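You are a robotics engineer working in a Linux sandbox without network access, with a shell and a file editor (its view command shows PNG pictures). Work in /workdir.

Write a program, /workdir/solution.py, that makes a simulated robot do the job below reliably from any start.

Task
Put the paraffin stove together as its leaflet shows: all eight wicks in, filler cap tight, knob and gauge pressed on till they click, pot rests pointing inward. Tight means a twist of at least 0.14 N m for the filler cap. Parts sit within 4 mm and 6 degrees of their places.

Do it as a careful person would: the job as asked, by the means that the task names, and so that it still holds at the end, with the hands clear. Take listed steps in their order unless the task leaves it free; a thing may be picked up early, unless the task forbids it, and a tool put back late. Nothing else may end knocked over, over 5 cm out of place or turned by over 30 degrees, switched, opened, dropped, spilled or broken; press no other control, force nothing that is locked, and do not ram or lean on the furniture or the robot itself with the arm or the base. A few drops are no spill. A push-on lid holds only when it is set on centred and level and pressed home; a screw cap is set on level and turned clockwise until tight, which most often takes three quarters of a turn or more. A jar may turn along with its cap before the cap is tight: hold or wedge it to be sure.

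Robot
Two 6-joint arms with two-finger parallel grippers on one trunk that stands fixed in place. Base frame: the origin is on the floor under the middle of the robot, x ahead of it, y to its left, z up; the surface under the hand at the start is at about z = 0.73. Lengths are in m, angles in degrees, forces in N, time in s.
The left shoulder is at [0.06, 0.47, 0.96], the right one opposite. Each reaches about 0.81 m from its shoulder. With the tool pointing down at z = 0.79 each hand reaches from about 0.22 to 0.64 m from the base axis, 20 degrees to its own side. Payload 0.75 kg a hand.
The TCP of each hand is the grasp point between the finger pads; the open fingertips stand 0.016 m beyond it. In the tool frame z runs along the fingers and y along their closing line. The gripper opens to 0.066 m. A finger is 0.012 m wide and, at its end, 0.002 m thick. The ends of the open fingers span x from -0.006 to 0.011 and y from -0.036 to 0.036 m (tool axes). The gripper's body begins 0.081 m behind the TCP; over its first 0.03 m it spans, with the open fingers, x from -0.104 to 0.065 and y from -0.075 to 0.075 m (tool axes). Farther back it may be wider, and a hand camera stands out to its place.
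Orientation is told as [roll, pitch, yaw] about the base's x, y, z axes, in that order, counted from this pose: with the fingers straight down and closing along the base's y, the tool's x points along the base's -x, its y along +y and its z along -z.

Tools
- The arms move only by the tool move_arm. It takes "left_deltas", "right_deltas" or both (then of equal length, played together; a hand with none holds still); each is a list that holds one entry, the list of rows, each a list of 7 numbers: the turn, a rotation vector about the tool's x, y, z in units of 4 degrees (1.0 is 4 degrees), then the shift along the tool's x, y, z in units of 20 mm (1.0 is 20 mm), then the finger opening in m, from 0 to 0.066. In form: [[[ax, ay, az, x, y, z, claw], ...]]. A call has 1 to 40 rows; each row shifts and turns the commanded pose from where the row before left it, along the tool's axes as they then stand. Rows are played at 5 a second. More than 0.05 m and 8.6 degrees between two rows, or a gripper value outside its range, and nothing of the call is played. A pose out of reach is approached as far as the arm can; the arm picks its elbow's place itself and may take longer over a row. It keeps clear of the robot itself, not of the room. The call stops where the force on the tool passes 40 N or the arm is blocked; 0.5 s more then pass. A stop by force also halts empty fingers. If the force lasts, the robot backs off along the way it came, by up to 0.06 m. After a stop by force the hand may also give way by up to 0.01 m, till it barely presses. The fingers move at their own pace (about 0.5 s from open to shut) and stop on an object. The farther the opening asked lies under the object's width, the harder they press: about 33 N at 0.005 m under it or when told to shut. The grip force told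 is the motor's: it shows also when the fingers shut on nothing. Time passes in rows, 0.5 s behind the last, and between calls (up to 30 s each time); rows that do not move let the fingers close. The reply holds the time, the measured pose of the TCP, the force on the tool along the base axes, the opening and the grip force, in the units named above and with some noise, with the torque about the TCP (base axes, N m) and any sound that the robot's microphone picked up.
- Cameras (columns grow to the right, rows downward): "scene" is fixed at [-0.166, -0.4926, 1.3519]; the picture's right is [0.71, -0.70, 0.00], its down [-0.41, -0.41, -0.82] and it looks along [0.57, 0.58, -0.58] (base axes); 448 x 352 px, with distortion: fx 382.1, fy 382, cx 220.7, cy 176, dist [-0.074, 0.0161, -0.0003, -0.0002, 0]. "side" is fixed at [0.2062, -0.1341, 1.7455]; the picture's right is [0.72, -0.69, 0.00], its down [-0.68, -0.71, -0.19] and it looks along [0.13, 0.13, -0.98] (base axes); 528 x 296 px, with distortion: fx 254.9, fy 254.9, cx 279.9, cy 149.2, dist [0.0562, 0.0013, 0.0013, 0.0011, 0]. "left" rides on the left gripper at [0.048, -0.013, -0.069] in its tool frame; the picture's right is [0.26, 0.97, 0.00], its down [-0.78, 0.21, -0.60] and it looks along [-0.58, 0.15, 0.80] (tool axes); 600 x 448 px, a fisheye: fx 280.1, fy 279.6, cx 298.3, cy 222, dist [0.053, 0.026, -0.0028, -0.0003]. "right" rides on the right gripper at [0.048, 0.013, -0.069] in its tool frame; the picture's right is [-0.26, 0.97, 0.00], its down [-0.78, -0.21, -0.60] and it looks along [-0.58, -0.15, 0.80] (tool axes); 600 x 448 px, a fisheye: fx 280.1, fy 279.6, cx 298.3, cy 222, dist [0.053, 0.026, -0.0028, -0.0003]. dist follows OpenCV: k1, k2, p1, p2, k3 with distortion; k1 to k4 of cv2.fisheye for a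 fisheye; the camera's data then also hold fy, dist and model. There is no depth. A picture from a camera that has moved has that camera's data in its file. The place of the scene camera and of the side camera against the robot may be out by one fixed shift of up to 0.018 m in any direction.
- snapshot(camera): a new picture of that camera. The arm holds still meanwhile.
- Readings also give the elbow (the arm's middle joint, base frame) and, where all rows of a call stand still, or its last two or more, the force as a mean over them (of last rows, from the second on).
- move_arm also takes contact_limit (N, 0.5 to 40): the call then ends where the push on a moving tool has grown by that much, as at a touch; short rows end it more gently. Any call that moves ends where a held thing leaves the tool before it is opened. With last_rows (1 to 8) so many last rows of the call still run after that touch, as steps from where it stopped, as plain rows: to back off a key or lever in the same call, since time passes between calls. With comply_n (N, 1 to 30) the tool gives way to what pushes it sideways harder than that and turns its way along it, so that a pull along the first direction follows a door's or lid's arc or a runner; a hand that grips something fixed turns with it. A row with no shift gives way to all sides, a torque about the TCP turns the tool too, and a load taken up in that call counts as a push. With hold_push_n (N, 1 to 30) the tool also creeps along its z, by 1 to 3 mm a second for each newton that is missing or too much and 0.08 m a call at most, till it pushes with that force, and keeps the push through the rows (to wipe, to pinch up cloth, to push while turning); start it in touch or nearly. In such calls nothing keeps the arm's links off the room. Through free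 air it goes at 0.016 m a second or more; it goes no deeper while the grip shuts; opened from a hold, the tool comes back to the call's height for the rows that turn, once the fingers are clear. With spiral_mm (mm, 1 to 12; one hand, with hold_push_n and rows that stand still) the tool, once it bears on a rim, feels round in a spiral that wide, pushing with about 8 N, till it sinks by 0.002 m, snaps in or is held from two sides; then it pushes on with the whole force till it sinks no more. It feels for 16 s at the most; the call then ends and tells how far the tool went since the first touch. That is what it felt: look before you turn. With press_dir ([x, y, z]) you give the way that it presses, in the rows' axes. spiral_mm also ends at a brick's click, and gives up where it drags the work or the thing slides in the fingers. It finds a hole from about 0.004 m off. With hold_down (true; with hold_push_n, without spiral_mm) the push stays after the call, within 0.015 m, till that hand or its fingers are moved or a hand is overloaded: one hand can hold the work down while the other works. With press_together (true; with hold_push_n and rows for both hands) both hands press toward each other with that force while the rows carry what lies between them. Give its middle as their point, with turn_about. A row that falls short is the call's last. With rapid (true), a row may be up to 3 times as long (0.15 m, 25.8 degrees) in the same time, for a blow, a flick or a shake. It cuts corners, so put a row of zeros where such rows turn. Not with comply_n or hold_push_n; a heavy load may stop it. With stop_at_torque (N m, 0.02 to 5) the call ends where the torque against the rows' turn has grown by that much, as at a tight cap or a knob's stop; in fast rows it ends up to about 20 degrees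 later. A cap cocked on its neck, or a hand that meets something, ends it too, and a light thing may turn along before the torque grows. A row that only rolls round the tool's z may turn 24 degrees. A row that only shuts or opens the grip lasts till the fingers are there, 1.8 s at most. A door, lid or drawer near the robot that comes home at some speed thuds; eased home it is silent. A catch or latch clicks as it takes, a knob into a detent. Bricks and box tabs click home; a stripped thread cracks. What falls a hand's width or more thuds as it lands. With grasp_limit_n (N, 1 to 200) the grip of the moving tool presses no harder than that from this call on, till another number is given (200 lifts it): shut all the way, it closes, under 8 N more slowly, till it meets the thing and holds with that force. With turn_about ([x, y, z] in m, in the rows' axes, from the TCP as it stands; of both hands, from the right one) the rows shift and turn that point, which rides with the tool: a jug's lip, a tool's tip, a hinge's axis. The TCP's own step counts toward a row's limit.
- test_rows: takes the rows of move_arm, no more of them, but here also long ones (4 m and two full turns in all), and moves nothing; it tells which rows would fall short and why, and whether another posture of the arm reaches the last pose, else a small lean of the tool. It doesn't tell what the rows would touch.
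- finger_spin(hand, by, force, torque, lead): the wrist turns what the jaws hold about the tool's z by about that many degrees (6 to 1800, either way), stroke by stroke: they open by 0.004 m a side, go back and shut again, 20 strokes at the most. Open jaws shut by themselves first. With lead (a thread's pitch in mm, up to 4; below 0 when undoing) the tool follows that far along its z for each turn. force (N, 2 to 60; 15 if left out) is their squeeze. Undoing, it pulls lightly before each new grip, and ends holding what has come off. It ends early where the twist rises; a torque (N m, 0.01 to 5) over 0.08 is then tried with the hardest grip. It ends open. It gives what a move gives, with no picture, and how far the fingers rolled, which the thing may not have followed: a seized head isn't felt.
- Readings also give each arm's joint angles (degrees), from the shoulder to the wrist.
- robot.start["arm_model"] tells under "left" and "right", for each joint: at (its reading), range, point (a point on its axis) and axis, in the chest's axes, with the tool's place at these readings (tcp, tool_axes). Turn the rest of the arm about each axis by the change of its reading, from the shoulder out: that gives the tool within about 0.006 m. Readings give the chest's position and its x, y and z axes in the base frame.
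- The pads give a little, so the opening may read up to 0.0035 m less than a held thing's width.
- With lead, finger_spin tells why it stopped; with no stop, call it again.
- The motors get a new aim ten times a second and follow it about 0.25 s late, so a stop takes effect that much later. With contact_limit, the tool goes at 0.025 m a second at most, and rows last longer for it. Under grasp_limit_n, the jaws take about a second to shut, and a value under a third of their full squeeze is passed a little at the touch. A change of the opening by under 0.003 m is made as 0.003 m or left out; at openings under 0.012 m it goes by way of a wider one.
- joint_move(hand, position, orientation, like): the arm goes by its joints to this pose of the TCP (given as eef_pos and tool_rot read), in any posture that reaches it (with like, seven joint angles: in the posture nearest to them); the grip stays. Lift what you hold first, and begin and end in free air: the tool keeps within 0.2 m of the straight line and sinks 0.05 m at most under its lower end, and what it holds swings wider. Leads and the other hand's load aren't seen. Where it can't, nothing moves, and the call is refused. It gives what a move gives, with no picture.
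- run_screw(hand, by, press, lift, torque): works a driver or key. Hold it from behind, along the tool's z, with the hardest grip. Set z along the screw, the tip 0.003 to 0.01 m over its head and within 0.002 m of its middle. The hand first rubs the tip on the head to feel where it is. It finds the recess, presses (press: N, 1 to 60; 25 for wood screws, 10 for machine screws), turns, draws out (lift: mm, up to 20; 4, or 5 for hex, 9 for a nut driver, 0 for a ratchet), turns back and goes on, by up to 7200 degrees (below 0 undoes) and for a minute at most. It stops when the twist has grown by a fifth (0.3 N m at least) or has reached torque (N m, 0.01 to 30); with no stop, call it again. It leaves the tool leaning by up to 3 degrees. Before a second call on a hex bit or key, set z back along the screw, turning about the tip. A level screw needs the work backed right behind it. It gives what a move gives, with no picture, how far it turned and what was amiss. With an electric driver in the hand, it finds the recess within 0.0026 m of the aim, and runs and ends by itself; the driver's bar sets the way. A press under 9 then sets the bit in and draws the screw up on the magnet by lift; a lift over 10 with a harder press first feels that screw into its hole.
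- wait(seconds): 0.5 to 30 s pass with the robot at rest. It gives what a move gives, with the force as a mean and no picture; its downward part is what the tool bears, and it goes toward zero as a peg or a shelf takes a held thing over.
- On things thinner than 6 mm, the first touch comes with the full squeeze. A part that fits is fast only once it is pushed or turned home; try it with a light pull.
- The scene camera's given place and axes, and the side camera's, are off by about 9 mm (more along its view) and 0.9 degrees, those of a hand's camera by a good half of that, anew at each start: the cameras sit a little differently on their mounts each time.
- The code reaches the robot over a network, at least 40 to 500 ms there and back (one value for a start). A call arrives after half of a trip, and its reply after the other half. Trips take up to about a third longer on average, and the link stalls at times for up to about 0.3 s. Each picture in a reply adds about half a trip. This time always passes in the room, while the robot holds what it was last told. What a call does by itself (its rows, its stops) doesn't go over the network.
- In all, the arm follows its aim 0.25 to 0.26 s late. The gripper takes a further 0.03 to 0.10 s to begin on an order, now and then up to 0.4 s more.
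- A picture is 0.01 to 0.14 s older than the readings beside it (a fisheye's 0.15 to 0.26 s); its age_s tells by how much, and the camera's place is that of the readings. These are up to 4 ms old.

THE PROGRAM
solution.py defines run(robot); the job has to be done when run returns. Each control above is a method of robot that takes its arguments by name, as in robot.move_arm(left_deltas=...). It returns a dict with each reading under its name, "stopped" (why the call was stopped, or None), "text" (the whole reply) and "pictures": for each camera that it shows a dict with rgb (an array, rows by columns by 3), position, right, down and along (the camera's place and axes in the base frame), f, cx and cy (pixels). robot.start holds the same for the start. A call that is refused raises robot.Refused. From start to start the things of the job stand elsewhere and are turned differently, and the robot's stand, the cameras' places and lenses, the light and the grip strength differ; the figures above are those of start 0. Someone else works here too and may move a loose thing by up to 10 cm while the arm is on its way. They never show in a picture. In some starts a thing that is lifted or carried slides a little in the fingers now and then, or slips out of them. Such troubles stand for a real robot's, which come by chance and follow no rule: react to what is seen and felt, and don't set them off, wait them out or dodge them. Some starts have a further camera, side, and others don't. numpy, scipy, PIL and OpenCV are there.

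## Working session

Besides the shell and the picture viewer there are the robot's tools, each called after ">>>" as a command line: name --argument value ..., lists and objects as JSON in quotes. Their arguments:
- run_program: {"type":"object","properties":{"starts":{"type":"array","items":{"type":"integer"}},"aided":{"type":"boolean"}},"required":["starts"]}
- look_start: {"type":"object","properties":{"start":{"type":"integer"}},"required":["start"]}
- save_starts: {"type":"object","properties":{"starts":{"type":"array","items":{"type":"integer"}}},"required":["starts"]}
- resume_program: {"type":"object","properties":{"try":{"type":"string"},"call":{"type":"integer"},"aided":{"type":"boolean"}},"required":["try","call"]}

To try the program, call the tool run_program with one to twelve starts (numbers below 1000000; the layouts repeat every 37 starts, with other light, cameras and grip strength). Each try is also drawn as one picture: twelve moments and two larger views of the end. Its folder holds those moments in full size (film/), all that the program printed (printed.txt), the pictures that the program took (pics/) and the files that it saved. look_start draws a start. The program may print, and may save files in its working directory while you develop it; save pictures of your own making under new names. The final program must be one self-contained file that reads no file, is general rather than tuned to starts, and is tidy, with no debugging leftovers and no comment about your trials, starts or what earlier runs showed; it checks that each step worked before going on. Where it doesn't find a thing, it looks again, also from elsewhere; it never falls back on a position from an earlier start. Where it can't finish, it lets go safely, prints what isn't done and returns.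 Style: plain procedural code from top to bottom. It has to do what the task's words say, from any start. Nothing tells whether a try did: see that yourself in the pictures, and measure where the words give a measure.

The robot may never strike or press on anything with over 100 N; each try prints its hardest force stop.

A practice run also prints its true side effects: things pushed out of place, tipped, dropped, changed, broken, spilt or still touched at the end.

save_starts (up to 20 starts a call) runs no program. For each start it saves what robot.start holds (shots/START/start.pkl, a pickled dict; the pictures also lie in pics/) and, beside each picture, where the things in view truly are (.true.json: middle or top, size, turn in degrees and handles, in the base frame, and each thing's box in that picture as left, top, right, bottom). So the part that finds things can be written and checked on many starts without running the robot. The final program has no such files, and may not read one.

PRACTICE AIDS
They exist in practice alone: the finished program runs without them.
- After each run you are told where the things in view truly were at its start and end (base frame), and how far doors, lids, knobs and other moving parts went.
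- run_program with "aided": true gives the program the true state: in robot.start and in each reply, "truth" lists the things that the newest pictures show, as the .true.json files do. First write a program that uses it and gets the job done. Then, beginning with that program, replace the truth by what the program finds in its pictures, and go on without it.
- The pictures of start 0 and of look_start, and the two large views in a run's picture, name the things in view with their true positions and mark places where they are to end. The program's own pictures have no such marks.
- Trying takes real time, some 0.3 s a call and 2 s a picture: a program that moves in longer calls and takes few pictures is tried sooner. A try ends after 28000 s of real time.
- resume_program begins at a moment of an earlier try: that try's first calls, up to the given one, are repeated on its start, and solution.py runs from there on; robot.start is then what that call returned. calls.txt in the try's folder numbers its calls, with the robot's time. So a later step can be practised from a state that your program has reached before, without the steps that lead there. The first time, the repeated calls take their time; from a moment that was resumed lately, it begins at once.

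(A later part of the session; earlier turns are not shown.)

```bash
cd /workdir; cat src/50_motion.py src/60_plan.py
```

```text
# ---------------------------------------------------------------- keeping clear
# A solid is an upright block with rounded corners, or a ring; a hand and its load are sets of spheres.

FINGER_SECTIONS = np.array([[-81, -26, 26, 8, 30], [-48, -24, 28, 6, 26], [-25, -16, 17, 4, 20], [0, -7, 11.7, 1.5, 9],
                            [15.8, -1.6, 8.9, 0, 2.7]])
FINGER_POINTS = np.array([[x, out, z] for z in (15.8, 12, 8, 4, 0, -5, -10, -15, -20, -26, -33, -40, -48, -57, -66)
                          for section in [[np.interp(z, FINGER_SECTIONS[:, 0], column) for column in FINGER_SECTIONS.T[1:]]]
                          for x in np.linspace(*section[:2], 4) for out in section[2:]])
BODY = np.array(grid([-17, 17], np.linspace(-68, 68, 9), [-88, -104], [9]).tolist() + [[0, y, -96, 16] for y in range(-60, 61, 24)]
                + [[-45, 0, -112, 32], [-76, -8, -112, 30], [-76, 8, -112, 30], [44, 0, -100, 22]]
                + [[0, 0, z, 42] for z in (-140, -170, -200)]) / 1000


def solid(frame, low, high, radius=0.0, half=(0, 0), middle=(0, 0, 0), wall=1.0):
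    x, y, z = apply(frame, middle)
    return [x, y, np.radians(heading(frame[:, 0])), *half, radius, wall, z + low, z + high]


def tank_solids(tank):
    return ([solid(tank, 0, DECK, 0.045, (0.057, 0.057)), solid(tank, 0, PLATE, 0.0646),
             solid(tank, 0, RIM, 0.0646, wall=0.004), solid(tank, 0, 0.1, 0.0405), solid(tank, -0.02, 0, 0.0115, middle=NECK)]
            + [solid(tank, -0.04, 0, 0, (0.0085, 0.0085), socket) for socket in SOCKETS]
            + [solid(tank, -0.02, 0, 0.004, middle=spindle) for spindle in (KNOB_SPINDLE, GAUGE_SPINDLE)])


def rack_solids():
    """The bases of the two racks, and the pot rests' sleeves on theirs."""
    if not world.racks:
        return []
    wicks, rests = world.racks["wick"], world.racks["pot rest"]
    return [solid(wicks, 0, 0.026, 0, (0.036, 0.072)), solid(rests, 0, 0.016, 0, (0.05, 0.082), (0.027, 0, 0)),
            solid(rests, 0, 0.044, 0, (0.009, 0.072))]


def lying(frame):
    return frame[2, 2] < 0.95


def part_solids(kind, frame):
    if kind == "pot rest" and lying(frame):
        return [solid(frame, -0.005, 0.005, 0.005, middle=point) for point in SPINE]
    if kind == "pot rest":
        return ([solid(frame, -0.023, 0.023, 0, (0.0055, 0.0045), (0, 0, z)) for z in (0.023, 0.069, 0.115)]
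                + [solid(frame, -0.006, 0.006, 0, (0.0275, 0.005), (0.0225, 0, 0.143))])
    shape = SHAPES[kind]
    if kind == "flame spreader":
        return [solid(frame, 0, shape.height, shape.radius), solid(frame, 0, 0.026, 0.0065)]
    return [solid(frame, 0, shape.height, shape.radius, wall=0.0025 if shape.hollow else 1.0)]


def solids(*left_out, tank=None):
    """All that is known to stand on the table, but for these parts."""
    rows = [solid(pose(place=(world.back + 0.5, 0, TABLE)), 0, 0.3, 0, (0.5, 2))] + rack_solids()
    rows += tank_solids(world.tank if tank is None else tank)
    for part in world.parts:
        if not part.held and not any(part is other for other in left_out):
            rows += part_solids(part.kind, part.pose)
    return np.array(rows)


def gaps(spheres, rows):
    """How far each sphere is from each solid."""
    x, y, yaw, half_x, half_y, radius, wall, low, high = np.asarray(rows).T
    local = (spheres[..., :1] - x + 1j * (spheres[..., 1:2] - y)) * np.exp(-1j * yaw)
    across, along = np.abs(local.real) - half_x, np.abs(local.imag) - half_y
    flat = np.hypot(np.maximum(across, 0), np.maximum(along, 0)) + np.minimum(np.maximum(across, along), 0) - radius
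    flat, up = np.maximum(flat, -flat - wall), np.maximum(low - spheres[..., 2:3], spheres[..., 2:3] - high)
    return np.hypot(np.maximum(flat, 0), np.maximum(up, 0)) + np.minimum(np.maximum(flat, up), 0) - spheres[..., 3:]


def with_radius(points, radius=0.0):
    return np.c_[points, np.full(len(points), radius)]


def corners_of(kind):
    """Points on a part's skin, in its own frame."""
    if kind == "pot rest":
        return np.concatenate([grid([-0.005, 0.005], [-0.005, 0.005], np.linspace(0, 0.148, 12)),
                               grid(np.linspace(0.01, 0.05, 4), [-0.005, 0.005], [0.138, 0.148])])
    shape = SHAPES[kind]
    return np.concatenate([arc([0, 0, z], shape.radius, "any", int(6 + 400 * shape.radius))[:, :3]
                           for z in np.linspace(0, shape.height, 2 + int(shape.height / 0.025))])


def arm_spheres(hand, joints, opening, loaded):
    arm = arms[hand]
    tool, points, _ = linkage(hand, joints + arm.offset)
    tool = shifted(tool, *arm.shift)
    fingers = np.concatenate([on_finger(FINGER_POINTS, opening, side) for side in (-1, 1)])
    spheres = np.concatenate([with_radius(fingers), BODY, [[0.05, 0.013 * SIDE[hand], -0.078, 0.024]]])
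    spheres[:, :3] = apply(tool, spheres[:, :3])
    load = apply(tool @ arm.held, corners_of(arm.load.kind)) if loaded and arm.load else np.zeros((0, 3))
    return np.concatenate([spheres, with_radius(np.linspace(spheres[-2, :3], points[2], 7), 0.042), with_radius(load)])


def arm_solids(hand, spare):
    """An arm and its load as they stand, with some room to spare."""
    arm, tool = arms[hand], tool_now(hand)
    spheres = np.concatenate([arm_spheres(hand, arm.joints, arm.width, False), with_radius([backed(tool, 0.04)[:3, 3]], 0.03)])
    rows = [solid(pose(place=place), -radius, radius, radius) for *place, radius in spheres if radius > 0.015]
    rows += part_solids(arm.load.kind, tool @ arm.held) if arm.load else []
    return np.array(rows) + np.multiply([0, 0, 0, 0, 0, 1, 0, -1, 1], spare)


def clearance(hand, joints, opening, rows, loaded=False):
    """The least gap between an arm, with or without its load, and the solids or the table; the bulky parts need more."""
    spheres = arm_spheres(hand, joints, opening, loaded)
    lowest = spheres[:, 2] - spheres[:, 3]
    gap = np.minimum(gaps(spheres, rows[rows[:, 8] > lowest.min() - 0.04]).min(axis=1, initial=0.04), lowest - TABLE)
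    return (gap - (spheres[:, 3] > 0) * np.clip(gap * 2 / 3, 0, 0.008)).min()


# ---------------------------------------------------------------- moving

def between(start, end, share):
    change = Rotation.from_matrix(start[:3, :3].T @ end[:3, :3]).as_rotvec()
    return pose(start[:3, :3] @ Rotation.from_rotvec(change * share).as_matrix(), start[:3, 3] + share * (end[:3, 3] - start[:3, 3]))


def backed(tool, distance):
    return tool @ pose(place=(0, 0, -distance))


def straight_path(hand, corners):
    """Joint angles along straight lines from where the tool is through these poses."""
    path, start = [], tool_now(hand)
    for end in corners:
        count = 1 + int(length(end[:3, 3] - start[:3, 3]) / 0.02)
        path += [joints_for(hand, between(start, end, k / count)) for k in range(1, count + 1)]
        start = end
    if any(joints is None for joints in path):
        raise Trouble("the %s arm does not reach along its way" % hand)
    return path


def slide(hand, *corners, step=0.012, **options):
    return follow(hand, straight_path(hand, corners), step, **options)


def waypoints(hand, joints):
    """Joint angles with the tool turned as it is at these, but higher or to the side."""
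    tool = true_tool(hand, joints)
    asides = [[0, 0]] + [distance * turn("z", bearing)[:2, 0] for distance in (0.05, 0.12, 0.2) for bearing in range(0, 360, 45)]
    tools = [shifted(tool, *aside, rise) for aside in asides for rise in (0, 0.04, 0.09, 0.15, 0.22)][1:]
    found = [joints_for(hand, tool) for tool in tools if tool[2, 3] < 1.16 and 0.19 < tool[0, 3] and abs(tool[1, 3]) < 0.5]
    return [other for other in found if other is not None and other[2] > min(joints[2], 30) - 2 and abs(other[5] - joints[5]) < 90]


def route(hand, goal, opening):
    """The shortest way to these joint angles, by way of others, that keeps clear of everything."""
    nodes = [arms[hand].joints, goal]
    rows = np.concatenate([solids(), arm_solids(OTHER[hand], 0.025)])
    at_ends = np.minimum([clearance(hand, joints, opening, rows, True) for joints in nodes], 0.01) - 0.002
    ends = np.array([true_tool(hand, joints)[:3, 3] for joints in nodes])

    def lack_at(joints):
        wanted = min(0.025, *(at_ends + 0.2 * length(true_tool(hand, joints)[:3, 3] - ends)))
        return max(wanted - clearance(hand, joints, opening, rows, True), 0)

    def toll(start, end):
        lack = 0
        for joints in in_rows(hand, start, [end], 0.015):
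            lack = max(lack, lack_at(joints))
            if lack > 0.012:
                return np.inf
        return 40 * lack

    if toll(*nodes) == 0:
        return [goal]
    nodes = np.array(nodes + [joints for end in nodes for joints in waypoints(hand, end) if lack_at(joints) == 0])
    places = np.array([np.r_[true_tool(hand, joints)[:3, 3] * [1, 1, 0.6], joints / 1000] for joints in nodes])
    costs, tried = length(places[:, None] - places) + 0.03, set()
    for _ in range(2000):
        totals, onward = dijkstra(costs, indices=1, return_predecessors=True)
        if totals[0] == np.inf:
            break
        path = [0]
        while path[-1] != 1:
            path.append(onward[path[-1]])
        untried = [(a, b) for a, b in zip(path, path[1:]) if (a, b) not in tried]
        if not untried:
            LOG("   route", len(path) - 1, "legs", len(tried), "tried", "cost %.2f" % totals[0])  #dev
            return list(np.repeat(nodes[path[1:]], 2, axis=0))[:-1]
        for a, b in untried:
            tried.add((a, b))
            costs[a, b] = costs[b, a] = costs[a, b] + toll(nodes[a], nodes[b])
    raise Trouble("there is no clear way for the %s arm" % hand)


def home(hand):
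    return pose(DOWN, [0.24, -SIDE[hand] * 0.40, 1.08])


def go_home(hand):
    if length(tool_now(hand)[:3, 3] - home(hand)[:3, 3]) > 0.05:
        follow(hand, route(hand, joints_for(hand, home(hand)), arms[hand].width))


def travel(hand, tool, grip=None, last=0.0):
    """Takes the other arm, if it is empty, out of the way and moves the tool to a pose; the last stretch is straight down."""
    if not arms[OTHER[hand]].load:
        go_home(OTHER[hand])
    goal, above = joints_for(hand, tool), joints_for(hand, shifted(tool, z=last))
    if goal is None:
        raise Trouble("the %s arm does not reach its goal" % hand)
    opening = max(arms[hand].width, grip or 0)
    follow(hand, route(hand, goal if above is None else above, opening) + [goal], 0.02 if arms[hand].load else 0.035, grip)


def settle(hand, tool, points, tolerance, tries=6):
    """Moves straight to a pose until these points of the tool's frame are right, seen from above."""
    for attempt in range(tries):
        misses = apply(tool_now(hand), points) - apply(tool, points)
        LOG("   settle", attempt, misses[0] * 1000)  #dev
        if length(misses * [1, 1, 0.5]).max() < tolerance * (1 + 0.15 * attempt):
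            return
        slide(hand, tool, step=0.008)


def joint_moves(hand, point):
    """How far a point of the tool shifts and how the tool turns, in a column for one degree of each joint."""
    tool, points, axes = linkage(hand, arms[hand].joints + arms[hand].offset)
    return np.c_[np.radians(np.cross(axes, apply(tool, point) - points)), axes].T


def press(hand, force):
    """Leans on what the fingers touch, straight down with about this force."""
    arm = arms[hand]
    torques = np.degrees((arm.force - [0, 0, force]) @ joint_moves(hand, PINCH)[:3])
    return send(hand, in_rows(hand, arm.aim, [arm.aim + torques / STIFFNESS] * 4, 0.005))


# ---------------------------------------------------------------- choosing how to hold a part
# A station is a place where a part can stand: its pose there, how deep it sits in its hole, and how high it must rise.

PINCH = np.array([0.0036, 0, 0.012])
GRASPS = {"cap": (0.009, 0.0326), "gauge": (0.011, 0.026), "knob": (0.011, 0.028), "wick": (0.0545, 0.008),
          "inner sleeve": (0.058, 0.051), "outer sleeve": (0.061, 0.0025), "heat shield": (0.076, 0.0025),
          "flame spreader": (0.0195, 0.013)}


def hold_at(point, bearing, lean, width, cost=0.0):
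    """A way to hold something: the tool's pose in that thing's frame."""
    axes = leaning(bearing, lean)
    return Record(tool=pose(axes, point - axes @ PINCH), point=np.array(point), width=width,
                  opening=min(width + (0.012 if width > 0.005 else 0.009), OPEN), cost=cost + (abs(lean) / 25) ** 1.5 - min(lean, 0) / 20)


def holds(part):
    kind = part.kind
    if kind == "pot rest":
        flat = [hold_at([0, -0.003 * np.sign(bearing), height], bearing, lean, 0.009, 40 * (0.113 - height) - (lean / 25) ** 1.5 + lean / 45)
                for height, bearing, lean in grid([0.113, 0.075, 0.035], [0, 90, -90], [45, 60, 68, 76, 90, 105, 120, 135]) if lying(part.pose)]
        return ([hold_at([0.002, 0, 0.134], bearing, lean, 0.01) for bearing in (0, 180) for lean in range(-30, 61, 10)]
                + [hold_at([0, 0, 0.113], bearing, lean, 0.009) for bearing in (90, -90) for lean in (45, 52, 60, 68)] + flat)
    height, width = GRASPS[kind]
    walls = [side * (SHAPES[kind].radius - width / 2) for side in (-1, 1)] if width < 0.005 else [0]
    return [hold_at([0, wall, height], 0, lean, width) for wall in walls for lean in range(-20, 51, 10)]


def strain(joints, margin=True):
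    """What it costs to work with the arm stretched or a joint near its stop; infinite where it can't."""
    if joints is None or joints[2] < (31 if margin else 17):
        return np.inf
    near_stop = np.maximum(10 - np.minimum(joints - JOINT_LOW, JOINT_HIGH - joints), 0).sum()
    return (max(55 - joints[2], 0) / 15) ** 2 + near_stop / 8 + (joints[5] / 130) ** 4 + (max(35 - joints[4], 0) / 10) ** 2


def best_stance(hand, kind, hold, station, rows, margin=True):
    """The cheapest turn of a part at a station for a hold: its cost and the part's pose."""
    options = []
    if length(station.pose[:2, 3] - SHOULDER[hand][:2]) > 0.82:
        return np.inf, None
    for spin in [0] if kind == "pot rest" else range(0, 360, 15):
        frame = station.pose @ pose(turn("z", spin))
        tool = frame @ hold.tool
        joints = joints_for(hand, tool)
        if strain(joints, margin) < np.inf:
            path = [joints] + [joints_for(hand, other) for other in
                               (backed(tool, 0.018), backed(tool, 0.045), shifted(tool, z=station.rise + 0.015))]
            strains = [strain(joints, margin) for joints in path]
            if max(strains) < np.inf and np.ptp([joints[5] for joints in path]) < 90:
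                options.append((max(strains[0], 0.7 * max(strains)), frame, path))
    best = (np.inf, None)
    rows = rows[length(rows[:, :2] - station.pose[:2, 3]) < 0.3 + rows[:, 3]]
    for cost, frame, path in sorted(options, key=lambda each: each[0]):
        if cost >= best[0] - 0.1:
            break
        own = np.concatenate([rows, part_solids(kind, frame)]) if margin else rows
        for joints, others in zip(path, (own, own, own, rows)):
            gap = clearance(hand, joints, hold.opening, others)
            cost += np.inf if gap < (0.0015 if margin else -0.003) else 0.3 * max(0.004 - gap, 0) / 0.001
            if cost >= best[0]:
                break
        else:
            best = cost, frame
    return best


def plan_ways(part, stations):
    """For each station, the cost of taking a part there, if need be by way of the others, and the first hop of that way."""
    stations, rows = [station_of(part)] + stations, solids(part)
    grips = [(hand, number, hold) for hand in HANDS for number, hold in enumerate(holds(part))]
    tight = stations[0] if lying(part.pose) else None
    costs = np.array([[best_stance(hand, part.kind, hold, station, rows, station is not tight)[0] + hold.cost / 2
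                       + part.mishaps.count((hand, number)) for hand, number, hold in grips] for station in stations])
    pairs = costs[:, None] + costs
    totals, previous = dijkstra(pairs.min(axis=2) + 4, indices=0, return_predecessors=True)
    ways = []
    for end, goal in enumerate(stations[1:], 1):
        first = end
        while previous[first] > 0:
            first = previous[first]
        hand, number, hold = grips[pairs[0, first].argmin()]
        ways.append(Record(cost=totals[end], goal=goal, station=stations[first], hand=hand, number=number, hold=hold))
    return ways
```

```bash
cd /workdir; cat src/70_carry.py
```

```text
# ---------------------------------------------------------------- measuring parts and the tank

def hides(part, view, points):
    """Which points a part hides from a view, with a little to spare."""
    back = inverse(view.tool @ arms[view.hand].held if part.held else part.pose)
    points, eye = apply(back, points), apply(back, view.camera[:3, 3])
    if part.kind == "pot rest":
        return through_box(points, eye, *POST + [[-0.002], [0.002]]) | through_box(points, eye, *BAR + [[-0.002], [0.002]])
    shape = SHAPES[part.kind]
    return behind(points, eye, shape.radius + 0.001, -0.002, shape.height + 0.001, (shape.radius - 0.004) * shape.hollow)


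def in_sight(outline_from, frame, *own):
    """The outline of a thing at about this pose without what other parts and the burner hide."""
    def visible_from(eye, view):
        outline = outline_from(eye, view)
        points = apply(frame, outline[:, :3])
        hidden = behind(apply(inverse(world.tank), points), apply(inverse(world.tank), view.camera[:3, 3]), 0.063, 0.085, 0.09)
        for part in world.parts:
            if not any(part is other for other in own) and (not part.held or arms[view.hand].load is part):
                hidden |= hides(part, view, points)
        return outline[~hidden]

    return visible_from


def outline_for(part, frame, sunk=0.0):
    def outline_from(eye, view):
        outline = (rest_outline(sunk) if part.kind == "pot rest" else round_outline(part.kind))(eye, view)
        return outline[outline[:, 2] >= sunk - 1e-6]

    return in_sight(outline_from, frame, part)


def stove_outline(eye, view):
    """The edges of the tank and of the larger parts that are on it, in the tank's frame."""
    edges = [in_sight(tank_outline, world.tank)(eye, view)]
    for part in world.parts:
        if part.fitted and part.kind not in RACKS:
            place = apply(inverse(world.tank), part.pose[:3, 3])
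            outline = outline_for(part, world.tank @ pose(place=place), 0.01 * SHAPES[part.kind].hollow)(eye - place, view)
            edges.append(outline + np.pad(place, (0, 9)))
    return np.concatenate(edges)


def upright(frame):
    return pose(turn("z", heading(frame[:, 0])), at_height(frame[:, 3], TABLE))


def occupants(hole):
    """The parts that stand in a hole or were just lifted out of it, whichever way they face."""
    return [part for part in world.parts if part.hole and part.kind == hole.kind and length((part.hole.pose - hole.pose)[:3, 3]) < 0.01]


def move_along(holes, change):
    """Notes that these holes have moved, with what stands in them."""
    for hole in holes:
        hole.pose = change @ hole.pose
        for part in world.parts:
            if part.hole is hole and not part.held:
                part.pose = change @ part.pose


def move_tank(frame):
    move_along(world.seats, frame @ inverse(world.tank))
    world.tank = frame


def move_rack(kind, frame):
    move_along([hole for hole in world.holes if hole.kind == kind], frame @ inverse(world.racks[kind]))
    world.racks[kind] = frame


def check_tank(views, pivot=(0, 0, 0)):
    """Refines the tank's pose from views; tells whether it was seen about where it should be, or turned about a pivot."""
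    spread = [0.01, 0.01, 1.5, 0.003, 0.003, 0.0003]
    fit = fit_outline(views, stove_outline, world.tank, spread)
    if fit.share < 0.65:
        steps = np.arange(-0.012, 0.0121, 0.002)
        start = best_of(views, stove_outline, [shifted(pivoted(world.tank, turn("z", yaw), pivot), x, y)
                                               for yaw, x, y in grid(np.arange(-12, 13, 2), steps, steps)])
        other = fit_outline(views, stove_outline, start, spread)
        fit = other if other.count > 1.15 * fit.count + 5 else fit
    LOG("   tank %.2f/%d" % (fit.share, fit.count), to_vector(inverse(world.tank) @ fit.pose)[2:] * [1, 1e3, 1e3, 1e3])  #dev
    SHOW(views[-1], fit.pose, stove_outline, "tank")  #dev
    if fit.share < 0.5 or fit.count < (12 if fit.share > 0.75 else 25):
        return False
    move_tank(upright(fit.pose))
    return True


def fit_part(part, hole, views, guess, spread, pivot, starts):
    """The best fit of a part's outline, in a hole or in none, from several first poses; None where it is not seen."""
    outline_from = outline_for(part, guess, hole.depth + 0.002 if hole and height_of(part.kind) > 0.03 else 0.0)
    tag = "load" if part.held else "seat" if hole and hole.on_tank else "part"  #dev
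    firsts = [(best_of(views, outline_from, starts), (4, 3, 2, 2)), (guess, (6, 4, 3, 2, 2)), (guess, (14, 10, 8, 6, 4, 3, 2, 2))]
    fit = max((fit_outline(views, outline_from, guess, spread, reaches, start, pivot, True) for start, reaches in firsts),
              key=lambda fit: fit.count * fit.share - 200 * length(apply(fit.pose - guess, pivot)))
    LOG("   %s %s %.2f/%d" % (tag, part.kind, fit.share, fit.count), to_vector(inverse(guess) @ fit.pose) * [1, 1, 1, 1e3, 1e3, 1e3], TRUTH(part.kind, fit.pose))  #dev
    SHOW(views[-1], fit.pose, outline_from, tag)  #dev
    least_share, least_count = (0.42, 50) if part.kind == "pot rest" else (0.5, 8)
    return fit if fit.share > least_share and fit.count > least_count else None


def fit_standing(part, hole, views, guess):
    """The fit of a part that stands or lies at about this pose; None where it is not seen."""
    tilt = 1.5 if hole else 0.01
    spread = [tilt, tilt, 4 if part.kind == "pot rest" else 0.01, 0.003, 0.003, 0.0002 if hole else 0.0004]
    steps = np.arange(-0.012, 0.0121, 0.001)
    starts = [shifted(guess, x, y) for x, y in grid(steps, steps)]
    if part.fallen and not hole and len(views) > 2:
        spread = [5, 5, 5 if part.kind == "pot rest" else 0.01, 0.005, 0.005, 0.005]
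        starts += [shifted(pivoted(guess, turn("x", a) @ turn("y", b), (0, 0, height_of(part.kind))), x, y, 0.001 * np.hypot(a, b))
                   for a, b, x, y in grid(*[range(-12, 13, 4)] * 2, *[steps[::3]] * 2)]
    return fit_part(part, hole, views, guess, spread, (0, 0, hole.depth if hole else 0), starts) if views else None


def check_part(part, views):
    """Refines a standing part's pose from views; tells whether it was seen about where it should be."""
    hole = part.hole
    if views and hole and hole.on_tank:
        check_tank(views)
        return check_seat(part, views) is not None
    fit = fit_standing(part, hole, views, part.pose)
    if fit and hole:
        taken = [other for other in world.holes if other.kind == part.kind and occupants(other)]
        move_along(taken, shifted(np.eye(4), *apply(fit.pose - part.pose, [0, 0, hole.depth])[:2]))
    if fit:
        part.pose = fit.pose
    return fit is not None


def check_seat(part, views):
    """Measures a part that is in a seat; tells whether it sits right, and None where it is not seen."""
    seat = part.hole
    guess = at_rest(seat, seat.pose if part.kind == "pot rest" else spun_like(part.kind, seat.pose, part.pose))
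    spread = [2, 2, 4 if part.kind == "pot rest" else 0.01, seat.play, seat.play, 0.004]
    starts = [shifted(guess, z=high) for high in np.arange(0, seat.depth + 0.003, 0.001)]
    fit = fit_part(part, seat, views, guess, spread, (0, 0, seat.depth), starts)
    miss = fit and to_vector(inverse(guess) @ fit.pose)
    if not fit or miss[5] < -0.004 or (part.kind == "pot rest" and length(miss[3:5]) > 0.006):
        return None
    part.pose = fit.pose
    return length(miss[:2]) < 4 and abs(miss[2]) < 5 and length(miss[3:5]) < 0.0035 and miss[5] < 0.003


def top_of(kind, frame):
    return apply(frame, [0, 0, height_of(kind) - 0.01])


def views_round(hand, part):
    """Pictures of a part from several sides."""
    views = []
    for way in ((-60, 70, 15), (0, 0, 0), (60, -70, 15)):
        tool = viewing_pose(hand, top_of(part.kind, part.pose), 0.19, *way)
        if tool is not None and clearance(hand, joints_for(hand, tool), OPEN, solids()) > 0.01:
            travel(hand, tool, OPEN)
            views.append(snap(hand))
    return views


def inspect(hand, part):
    """Looks at a part in its seat from several sides; tells whether it sits right, and None where it is not seen."""
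    views = views_round(hand, part)
    return check_seat(part, views) if views and check_tank(views) else None


def watching_pose(hand):
    """The pose from which a hand's camera tells best where the foot of the other hand's pot rest is."""
    holder, heights = OTHER[hand], np.linspace(0, BAR[1, 2], 16)
    post = apply(tool_now(holder) @ arms[holder].held, grid([0], [0], heights))
    screens, obstacles = (np.concatenate([solids(), arm_solids(holder, spare)]) for spare in (0, 0.035))
    options = []
    for way in grid([0.18, 0.24, 0.31, 0.4], [0], range(-60, 61, 20), [15, 30, 45]):
        tool = viewing_pose(hand, post[8], *way)
        if tool is not None and clearance(hand, joints_for(hand, tool), OPEN, obstacles) > 0.015:
            rays = (tool @ arms[hand].mount)[:3, 3] - post
            samples = post[:, None] + np.arange(0.025, 0.18, 0.006)[:, None] * unit(rays)[:, None]
            seen = heights[gaps(np.pad(samples, [(0, 0), (0, 0), (0, 1)]), screens).min(axis=(1, 2)) > 0.003]
            terms = np.c_[np.ones(len(seen)), seen]
            doubt = np.sqrt(np.linalg.inv(terms.T @ terms + np.diag([1e-3, 1e-5]))[0, 0]) * length(rays[8])
            options.append((doubt / abs(unit(rays[8]) @ tool_now(holder)[:3, 1]), tool))
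    if not options:
        raise Trouble("the %s hand gets no view of the pot rest" % hand)
    LOG("   watch", len(options), "%.2f" % min(o[0] for o in options))  #dev
    return min(options, key=lambda each: each[0])[1]


def watch(hand):
    """A picture of the other hand's load, with that hand blotted out."""
    view, holder = snap(hand), arms[OTHER[hand]]
    hidden = under_fingers(view, tool_now(OTHER[hand]), holder.width).astype(np.float32)
    spheres = arm_spheres(OTHER[hand], holder.joints, holder.width, False)
    for *place, radius in spheres[spheres[:, 3] > 0]:
        size = view.focal[0] * radius / length(place - view.camera[:3, 3])
        cv2.circle(hidden, pixels_of(view, np.array(place)).round().astype(int).tolist(), int(size), 1, -1)
    view.free *= 1 - cv2.dilate(hidden, np.ones((7, 7)))
    return view


def check_load(hand, views, watched):
    """Refines how the load sits in the fingers; tells whether it was seen.

    It goes by what stays the same in the hand's own views, and by those of the other hand.
    """
    arm = arms[hand]
    view = refresh(Record(**{**vars(views[-1]), "rgb": np.median([view.rgb for view in views], axis=0).astype(np.uint8)}))
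    pinch, guess = apply(inverse(arm.held), PINCH), view.tool @ arm.held
    drops, spread = np.arange(-0.003, 0.0121, 0.001), [3, 3, 2, 0.0005, 0.0005, 0.0015]
    if arm.load.kind == "wick":
        drops, spread[5] = [0], 0.0002
    if arm.load.kind == "pot rest":
        closing = np.abs(arm.held[1, :3]) > 0.7
        drops, spread = np.arange(-0.004, 0.021, 0.001), np.r_[np.where(closing, 3, 0.03), np.where(closing, 0.00005, 0.0015)]
    starts = [shifted(pivoted(view.tool, turn("y", angle), PINCH) @ arm.held, z=-drop) for angle, drop in grid(np.arange(-24, 25, 0.5), drops)]
    fit = fit_part(arm.load, None, [view] + watched, guess, spread, pinch, starts)
    if fit:
        arm.held = inverse(view.tool) @ fit.pose
    return fit is not None


# ---------------------------------------------------------------- picking up and setting down

# Where to try for a hole, in steps of a lattice; a load is less sure across the fingers' closing line than along it.
PECKS = np.array(sorted(((x + y / 2, 0.87 * y) for x, y in grid(range(-6, 7), range(-3, 4))), key=lambda spot: np.hypot(0.6 * spot[0], spot[1])))


def on_table(frame):
    return Record(pose=frame, depth=0.0, rise=0.01, tilt=0, play=0.005, on_tank=False, misses=0)


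def station_of(part):
    station = Record(**{**vars(part.hole), "pose": part.pose}) if part.hole else on_table(part.pose)
    station.rise += 0.035 * (part.kind == "pot rest" and not part.hole)
    return station


def spun_like(kind, frame, other):
    """A part's pose turned about its own axis to face like another pose; a pot rest turns by quarters."""
    angle = heading((inverse(frame) @ other)[:, 0])
    return frame @ pose(turn("z", angle - wrap(angle, 90) * (kind == "pot rest")))


def close_in(hand, tool, last):
    """Brings the open fingers to a pose; they are lined up before the last stretch."""
    slide(hand, backed(tool, last + 0.015), backed(tool, last), step=0.008)
    settle(hand, backed(tool, last), [PINCH], 0.002)
    slide(hand, tool, step=0.008, free=False)


def gripping(hand):
    """Whether the fingers stand as far apart as the hold on their load asks."""
    arm = arms[hand]
    return max(arm.hold.width - 0.005, 0.0006) < arm.width < arm.hold.width + 0.003


def as_held(hand):
    return Record(tool=inverse(arms[hand].held), opening=arms[hand].hold.opening)


def stance_at(hand, kind, hold, station, rows):
    """How to turn a part at a station for a hold, with room to spare if that can be had."""
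    for margin in (True, False):
        stance = best_stance(hand, kind, hold, station, rows, margin)[1]
        if stance is not None:
            return stance
    raise Trouble("the %s hand does not get at the %s's place" % (hand, kind))


def pick(part, hand, hold):
    arm = arms[hand]
    views = views_round(hand, part) if part.kind == "pot rest" or part.fallen else []
    if views and not check_part(part, views):
        raise Trouble("the %s is not where it was" % part.kind)
    stance = stance_at(hand, part.kind, hold, station_of(part), solids(part))
    travel(hand, backed(stance @ hold.tool, 0.045), hold.opening)
    if not check_part(part, views + [snap(hand)]):
        raise Trouble("the %s is not where it was" % part.kind)
    part.pose = spun_like(part.kind, part.pose, stance)
    tool = part.pose @ hold.tool
    close_in(hand, tool, 0.02)
    miss = to_vector(inverse(tool_now(hand)) @ tool)
    LOG("   at grasp", miss * [1, 1, 1, 1e3, 1e3, 1e3])  #dev
    arm.hold, arm.held = hold, from_vector(miss * [0, 1, 0, 1, 0, 1]) @ inverse(hold.tool)
    set_grip(hand, 0)
    LOG("   width %.4f" % arm.width)  #dev
    if not gripping(hand):
        raise Trouble("the fingers missed the %s" % part.kind)
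    part.held, part.fitted, arm.load = True, False, part
    slide(hand, shifted(tool_now(hand), z=station_of(part).rise + 0.015), step=0.01)
    LOG("   lifted, width %.4f" % arm.width)  #dev


def line_up(hand, station, stance):
    """Looks at the load over a station, a slender one against several backgrounds; returns the tool's pose at the seat."""
    arm = arms[hand]
    above, views = shifted(stance @ inverse(arm.held), z=station.rise + 0.01), []
    asides = [shifted(above, *0.015 * turn("z", bearing)[:2, 0], 0.008) for bearing in (0, 180, 90, 270, 45, 225, 135, 315)]
    asides = [tool for tool in asides if arm.load.kind in RACKS and joints_for(hand, tool) is not None
              and clearance(hand, joints_for(hand, tool), arm.width, solids(), True) > 0.005]
    for tool in asides[:2] + [above]:
        slide(hand, tool)
        views.append(snap(hand))
    watched = [watch(OTHER[hand])] if arm.load.kind == "pot rest" and station.depth else []
    if not (check_load(hand, views if len(views) > 2 else views[-1:], watched) or gripping(hand)):
        raise Trouble("the %s is not in the hand" % arm.load.kind)
    seen = not station.on_tank or check_tank(views + watched) or (watched and check_tank(watched))
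    if not seen and arm.load.kind not in ("outer sleeve", "heat shield"):
        raise Trouble("the tank is not where it was")
    return spun_like(arm.load.kind, station.pose, stance) @ inverse(arm.held)


def lower(hand, tool, station):
    """Lowers the load in small steps along the upright through a pose till it is there or bears on something.

    No joint turns back meanwhile, so that their friction stays the same. Returns how high the load stays.
    """
    arm = arms[hand]
    foot, mouth = arm.held[:3, 3], station.depth
    slide(hand, shifted(tool, z=mouth + 0.012), shifted(tool, z=mouth + 0.006), step=0.005, free=False)
    miss, forces, firm = apply(tool_now(hand) - tool, foot), [arm.force[2]], 7 if arm.load.kind == "pot rest" else 4.5
    for step in range(50):
        high, deep = miss[2], miss[2] < mouth - 0.008 or not mouth
        askew = step < 10 and high > mouth + 0.001 and length(miss[:2]) > 0.5 * station.play
        drop = min(0.004, high) if deep else 0.0005 if askew else 0.0015
        weights = 1 / np.array([0.001 if deep else 0.0003] * 2 + [0.001, 0.6, 0.6, 2])
        moves = joint_moves(hand, foot)
        way = np.sign(np.linalg.solve(moves, [0, 0, -1, 0, 0, 0]))
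        wanted = np.r_[-miss[:2], -drop, to_vector(tool @ inverse(tool_now(hand)))[:3]]
        creep(hand, way * nnls(weights[:, None] * moves * way, weights * wanted)[0])
        miss = apply(tool_now(hand) - tool, foot)
        LOG("      step", miss * 1000, arm.force)  #dev
        if miss[2] < 0.001 or (high - miss[2] < drop / 2 and arm.force[2] > np.median(forces[:6]) + firm):
            break
        forces.append(arm.force[2])
    LOG("   lowered in %d" % step, miss * 1000, "mouth %.1f" % (mouth * 1000), arm.force)  #dev
    return miss[2]


def find_way_in(hand, station, stance):
    """Tries for the hole where it is seen and then round about; tells whether the load went in."""
    arm = arms[hand]
    enough = min(station.depth / 2, 0.012) + 0.008 * (arm.load.kind == "pot rest")
    for tries in (3, 11, 23):
        tool, touches = line_up(hand, station, stance), []
        for peck in PECKS[:tries] @ turn("z", heading(tool[:, 1]) - 90)[:2, :2].T:
            touches.append(lower(hand, shifted(tool, *1.6 * station.play * peck), station) - station.depth)
            if not station.depth or touches[-1] < -enough:
                return True
            slide(hand, shifted(tool_now(hand), z=0.005 - min(touches[-1], 0)), free=False)
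            if touches[-1] < -0.008:
                break
        arm.held = arm.held @ pose(place=(0, 0, -np.clip(np.median(touches), -0.003, 0.008)))
        slide(hand, shifted(tool_now(hand), z=station.rise - station.depth + 0.01))
    return False


def press_on(hand, clicks):
    """Presses the load ever harder until one more click is heard."""
    for force in (8, 14, 20, 25, 30, 34, 37, 37):
        if world.clicks > clicks or press(hand, force)["stopped"]:
            break
        LOG("   press", force, arms[hand].force, in_tank(hand))  #dev
    for force in (5, 0):
        press(hand, force)


def let_go(hand, station):
    arm = arms[hand]
    part = arm.load
    set_grip(hand, arm.hold.opening)
    part.pose = at_rest(station, spun_like(part.kind, station.pose, tool_now(hand) @ arm.held))
    part.hole, part.held, part.fallen, arm.load = station if station.depth else None, False, lying(part.pose), None
    slide(hand, backed(tool_now(hand), 0.045), step=0.01)


def put(hand, station):
    """Sets the load into a station; tells whether it is seen, or heard, to sit right there."""
    arm = arms[hand]
    part, clicks = arm.load, world.clicks
    snaps = station.on_tank and part.kind in ("gauge", "knob")
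    stance = stance_at(hand, part.kind, as_held(hand), station, solids())
    travel(hand, shifted(stance @ inverse(arm.held), z=station.rise + 0.015), last=0.015)
    if part.kind == "pot rest" and station.depth:
        travel(OTHER[hand], watching_pose(OTHER[hand]), OPEN)
    if not find_way_in(hand, station, stance):
        station.misses += 1
        raise Trouble("the %s does not go in" % part.kind)
    if snaps:
        press_on(hand, clicks)
    let_go(hand, station)
    views = views_round(hand, part) if part.kind == "pot rest" else [snap(hand)]
    if not station.on_tank:
        return check_part(part, views)
    check_tank(views)
    seated = check_seat(part, views)
    if snaps:
        return world.clicks > clicks
    if not seated:
        seated = inspect(hand, part)
    if seated is None:
        raise Trouble("the %s is not seen in its seat" % part.kind)
    return seated


def hop(part, way):
    """Takes a part over the first stretch of its way; tells whether it sits right there."""
    LOG("hop", part.kind, way.hand, "cost %.1f" % way.cost, way.hold.point, "lean %.0f" % np.degrees(np.arccos(-way.hold.tool[2, 2])), "from", part.pose[:2, 3], "to", way.station.pose[:2, 3], "goal", way.goal.pose[:2, 3])  #dev
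    part.mishaps.append((way.hand, way.number))
    world.wanted = part
    pick(part, way.hand, way.hold)
    right = put(way.hand, way.station)
    if right:
        part.mishaps.pop()
    return right
```

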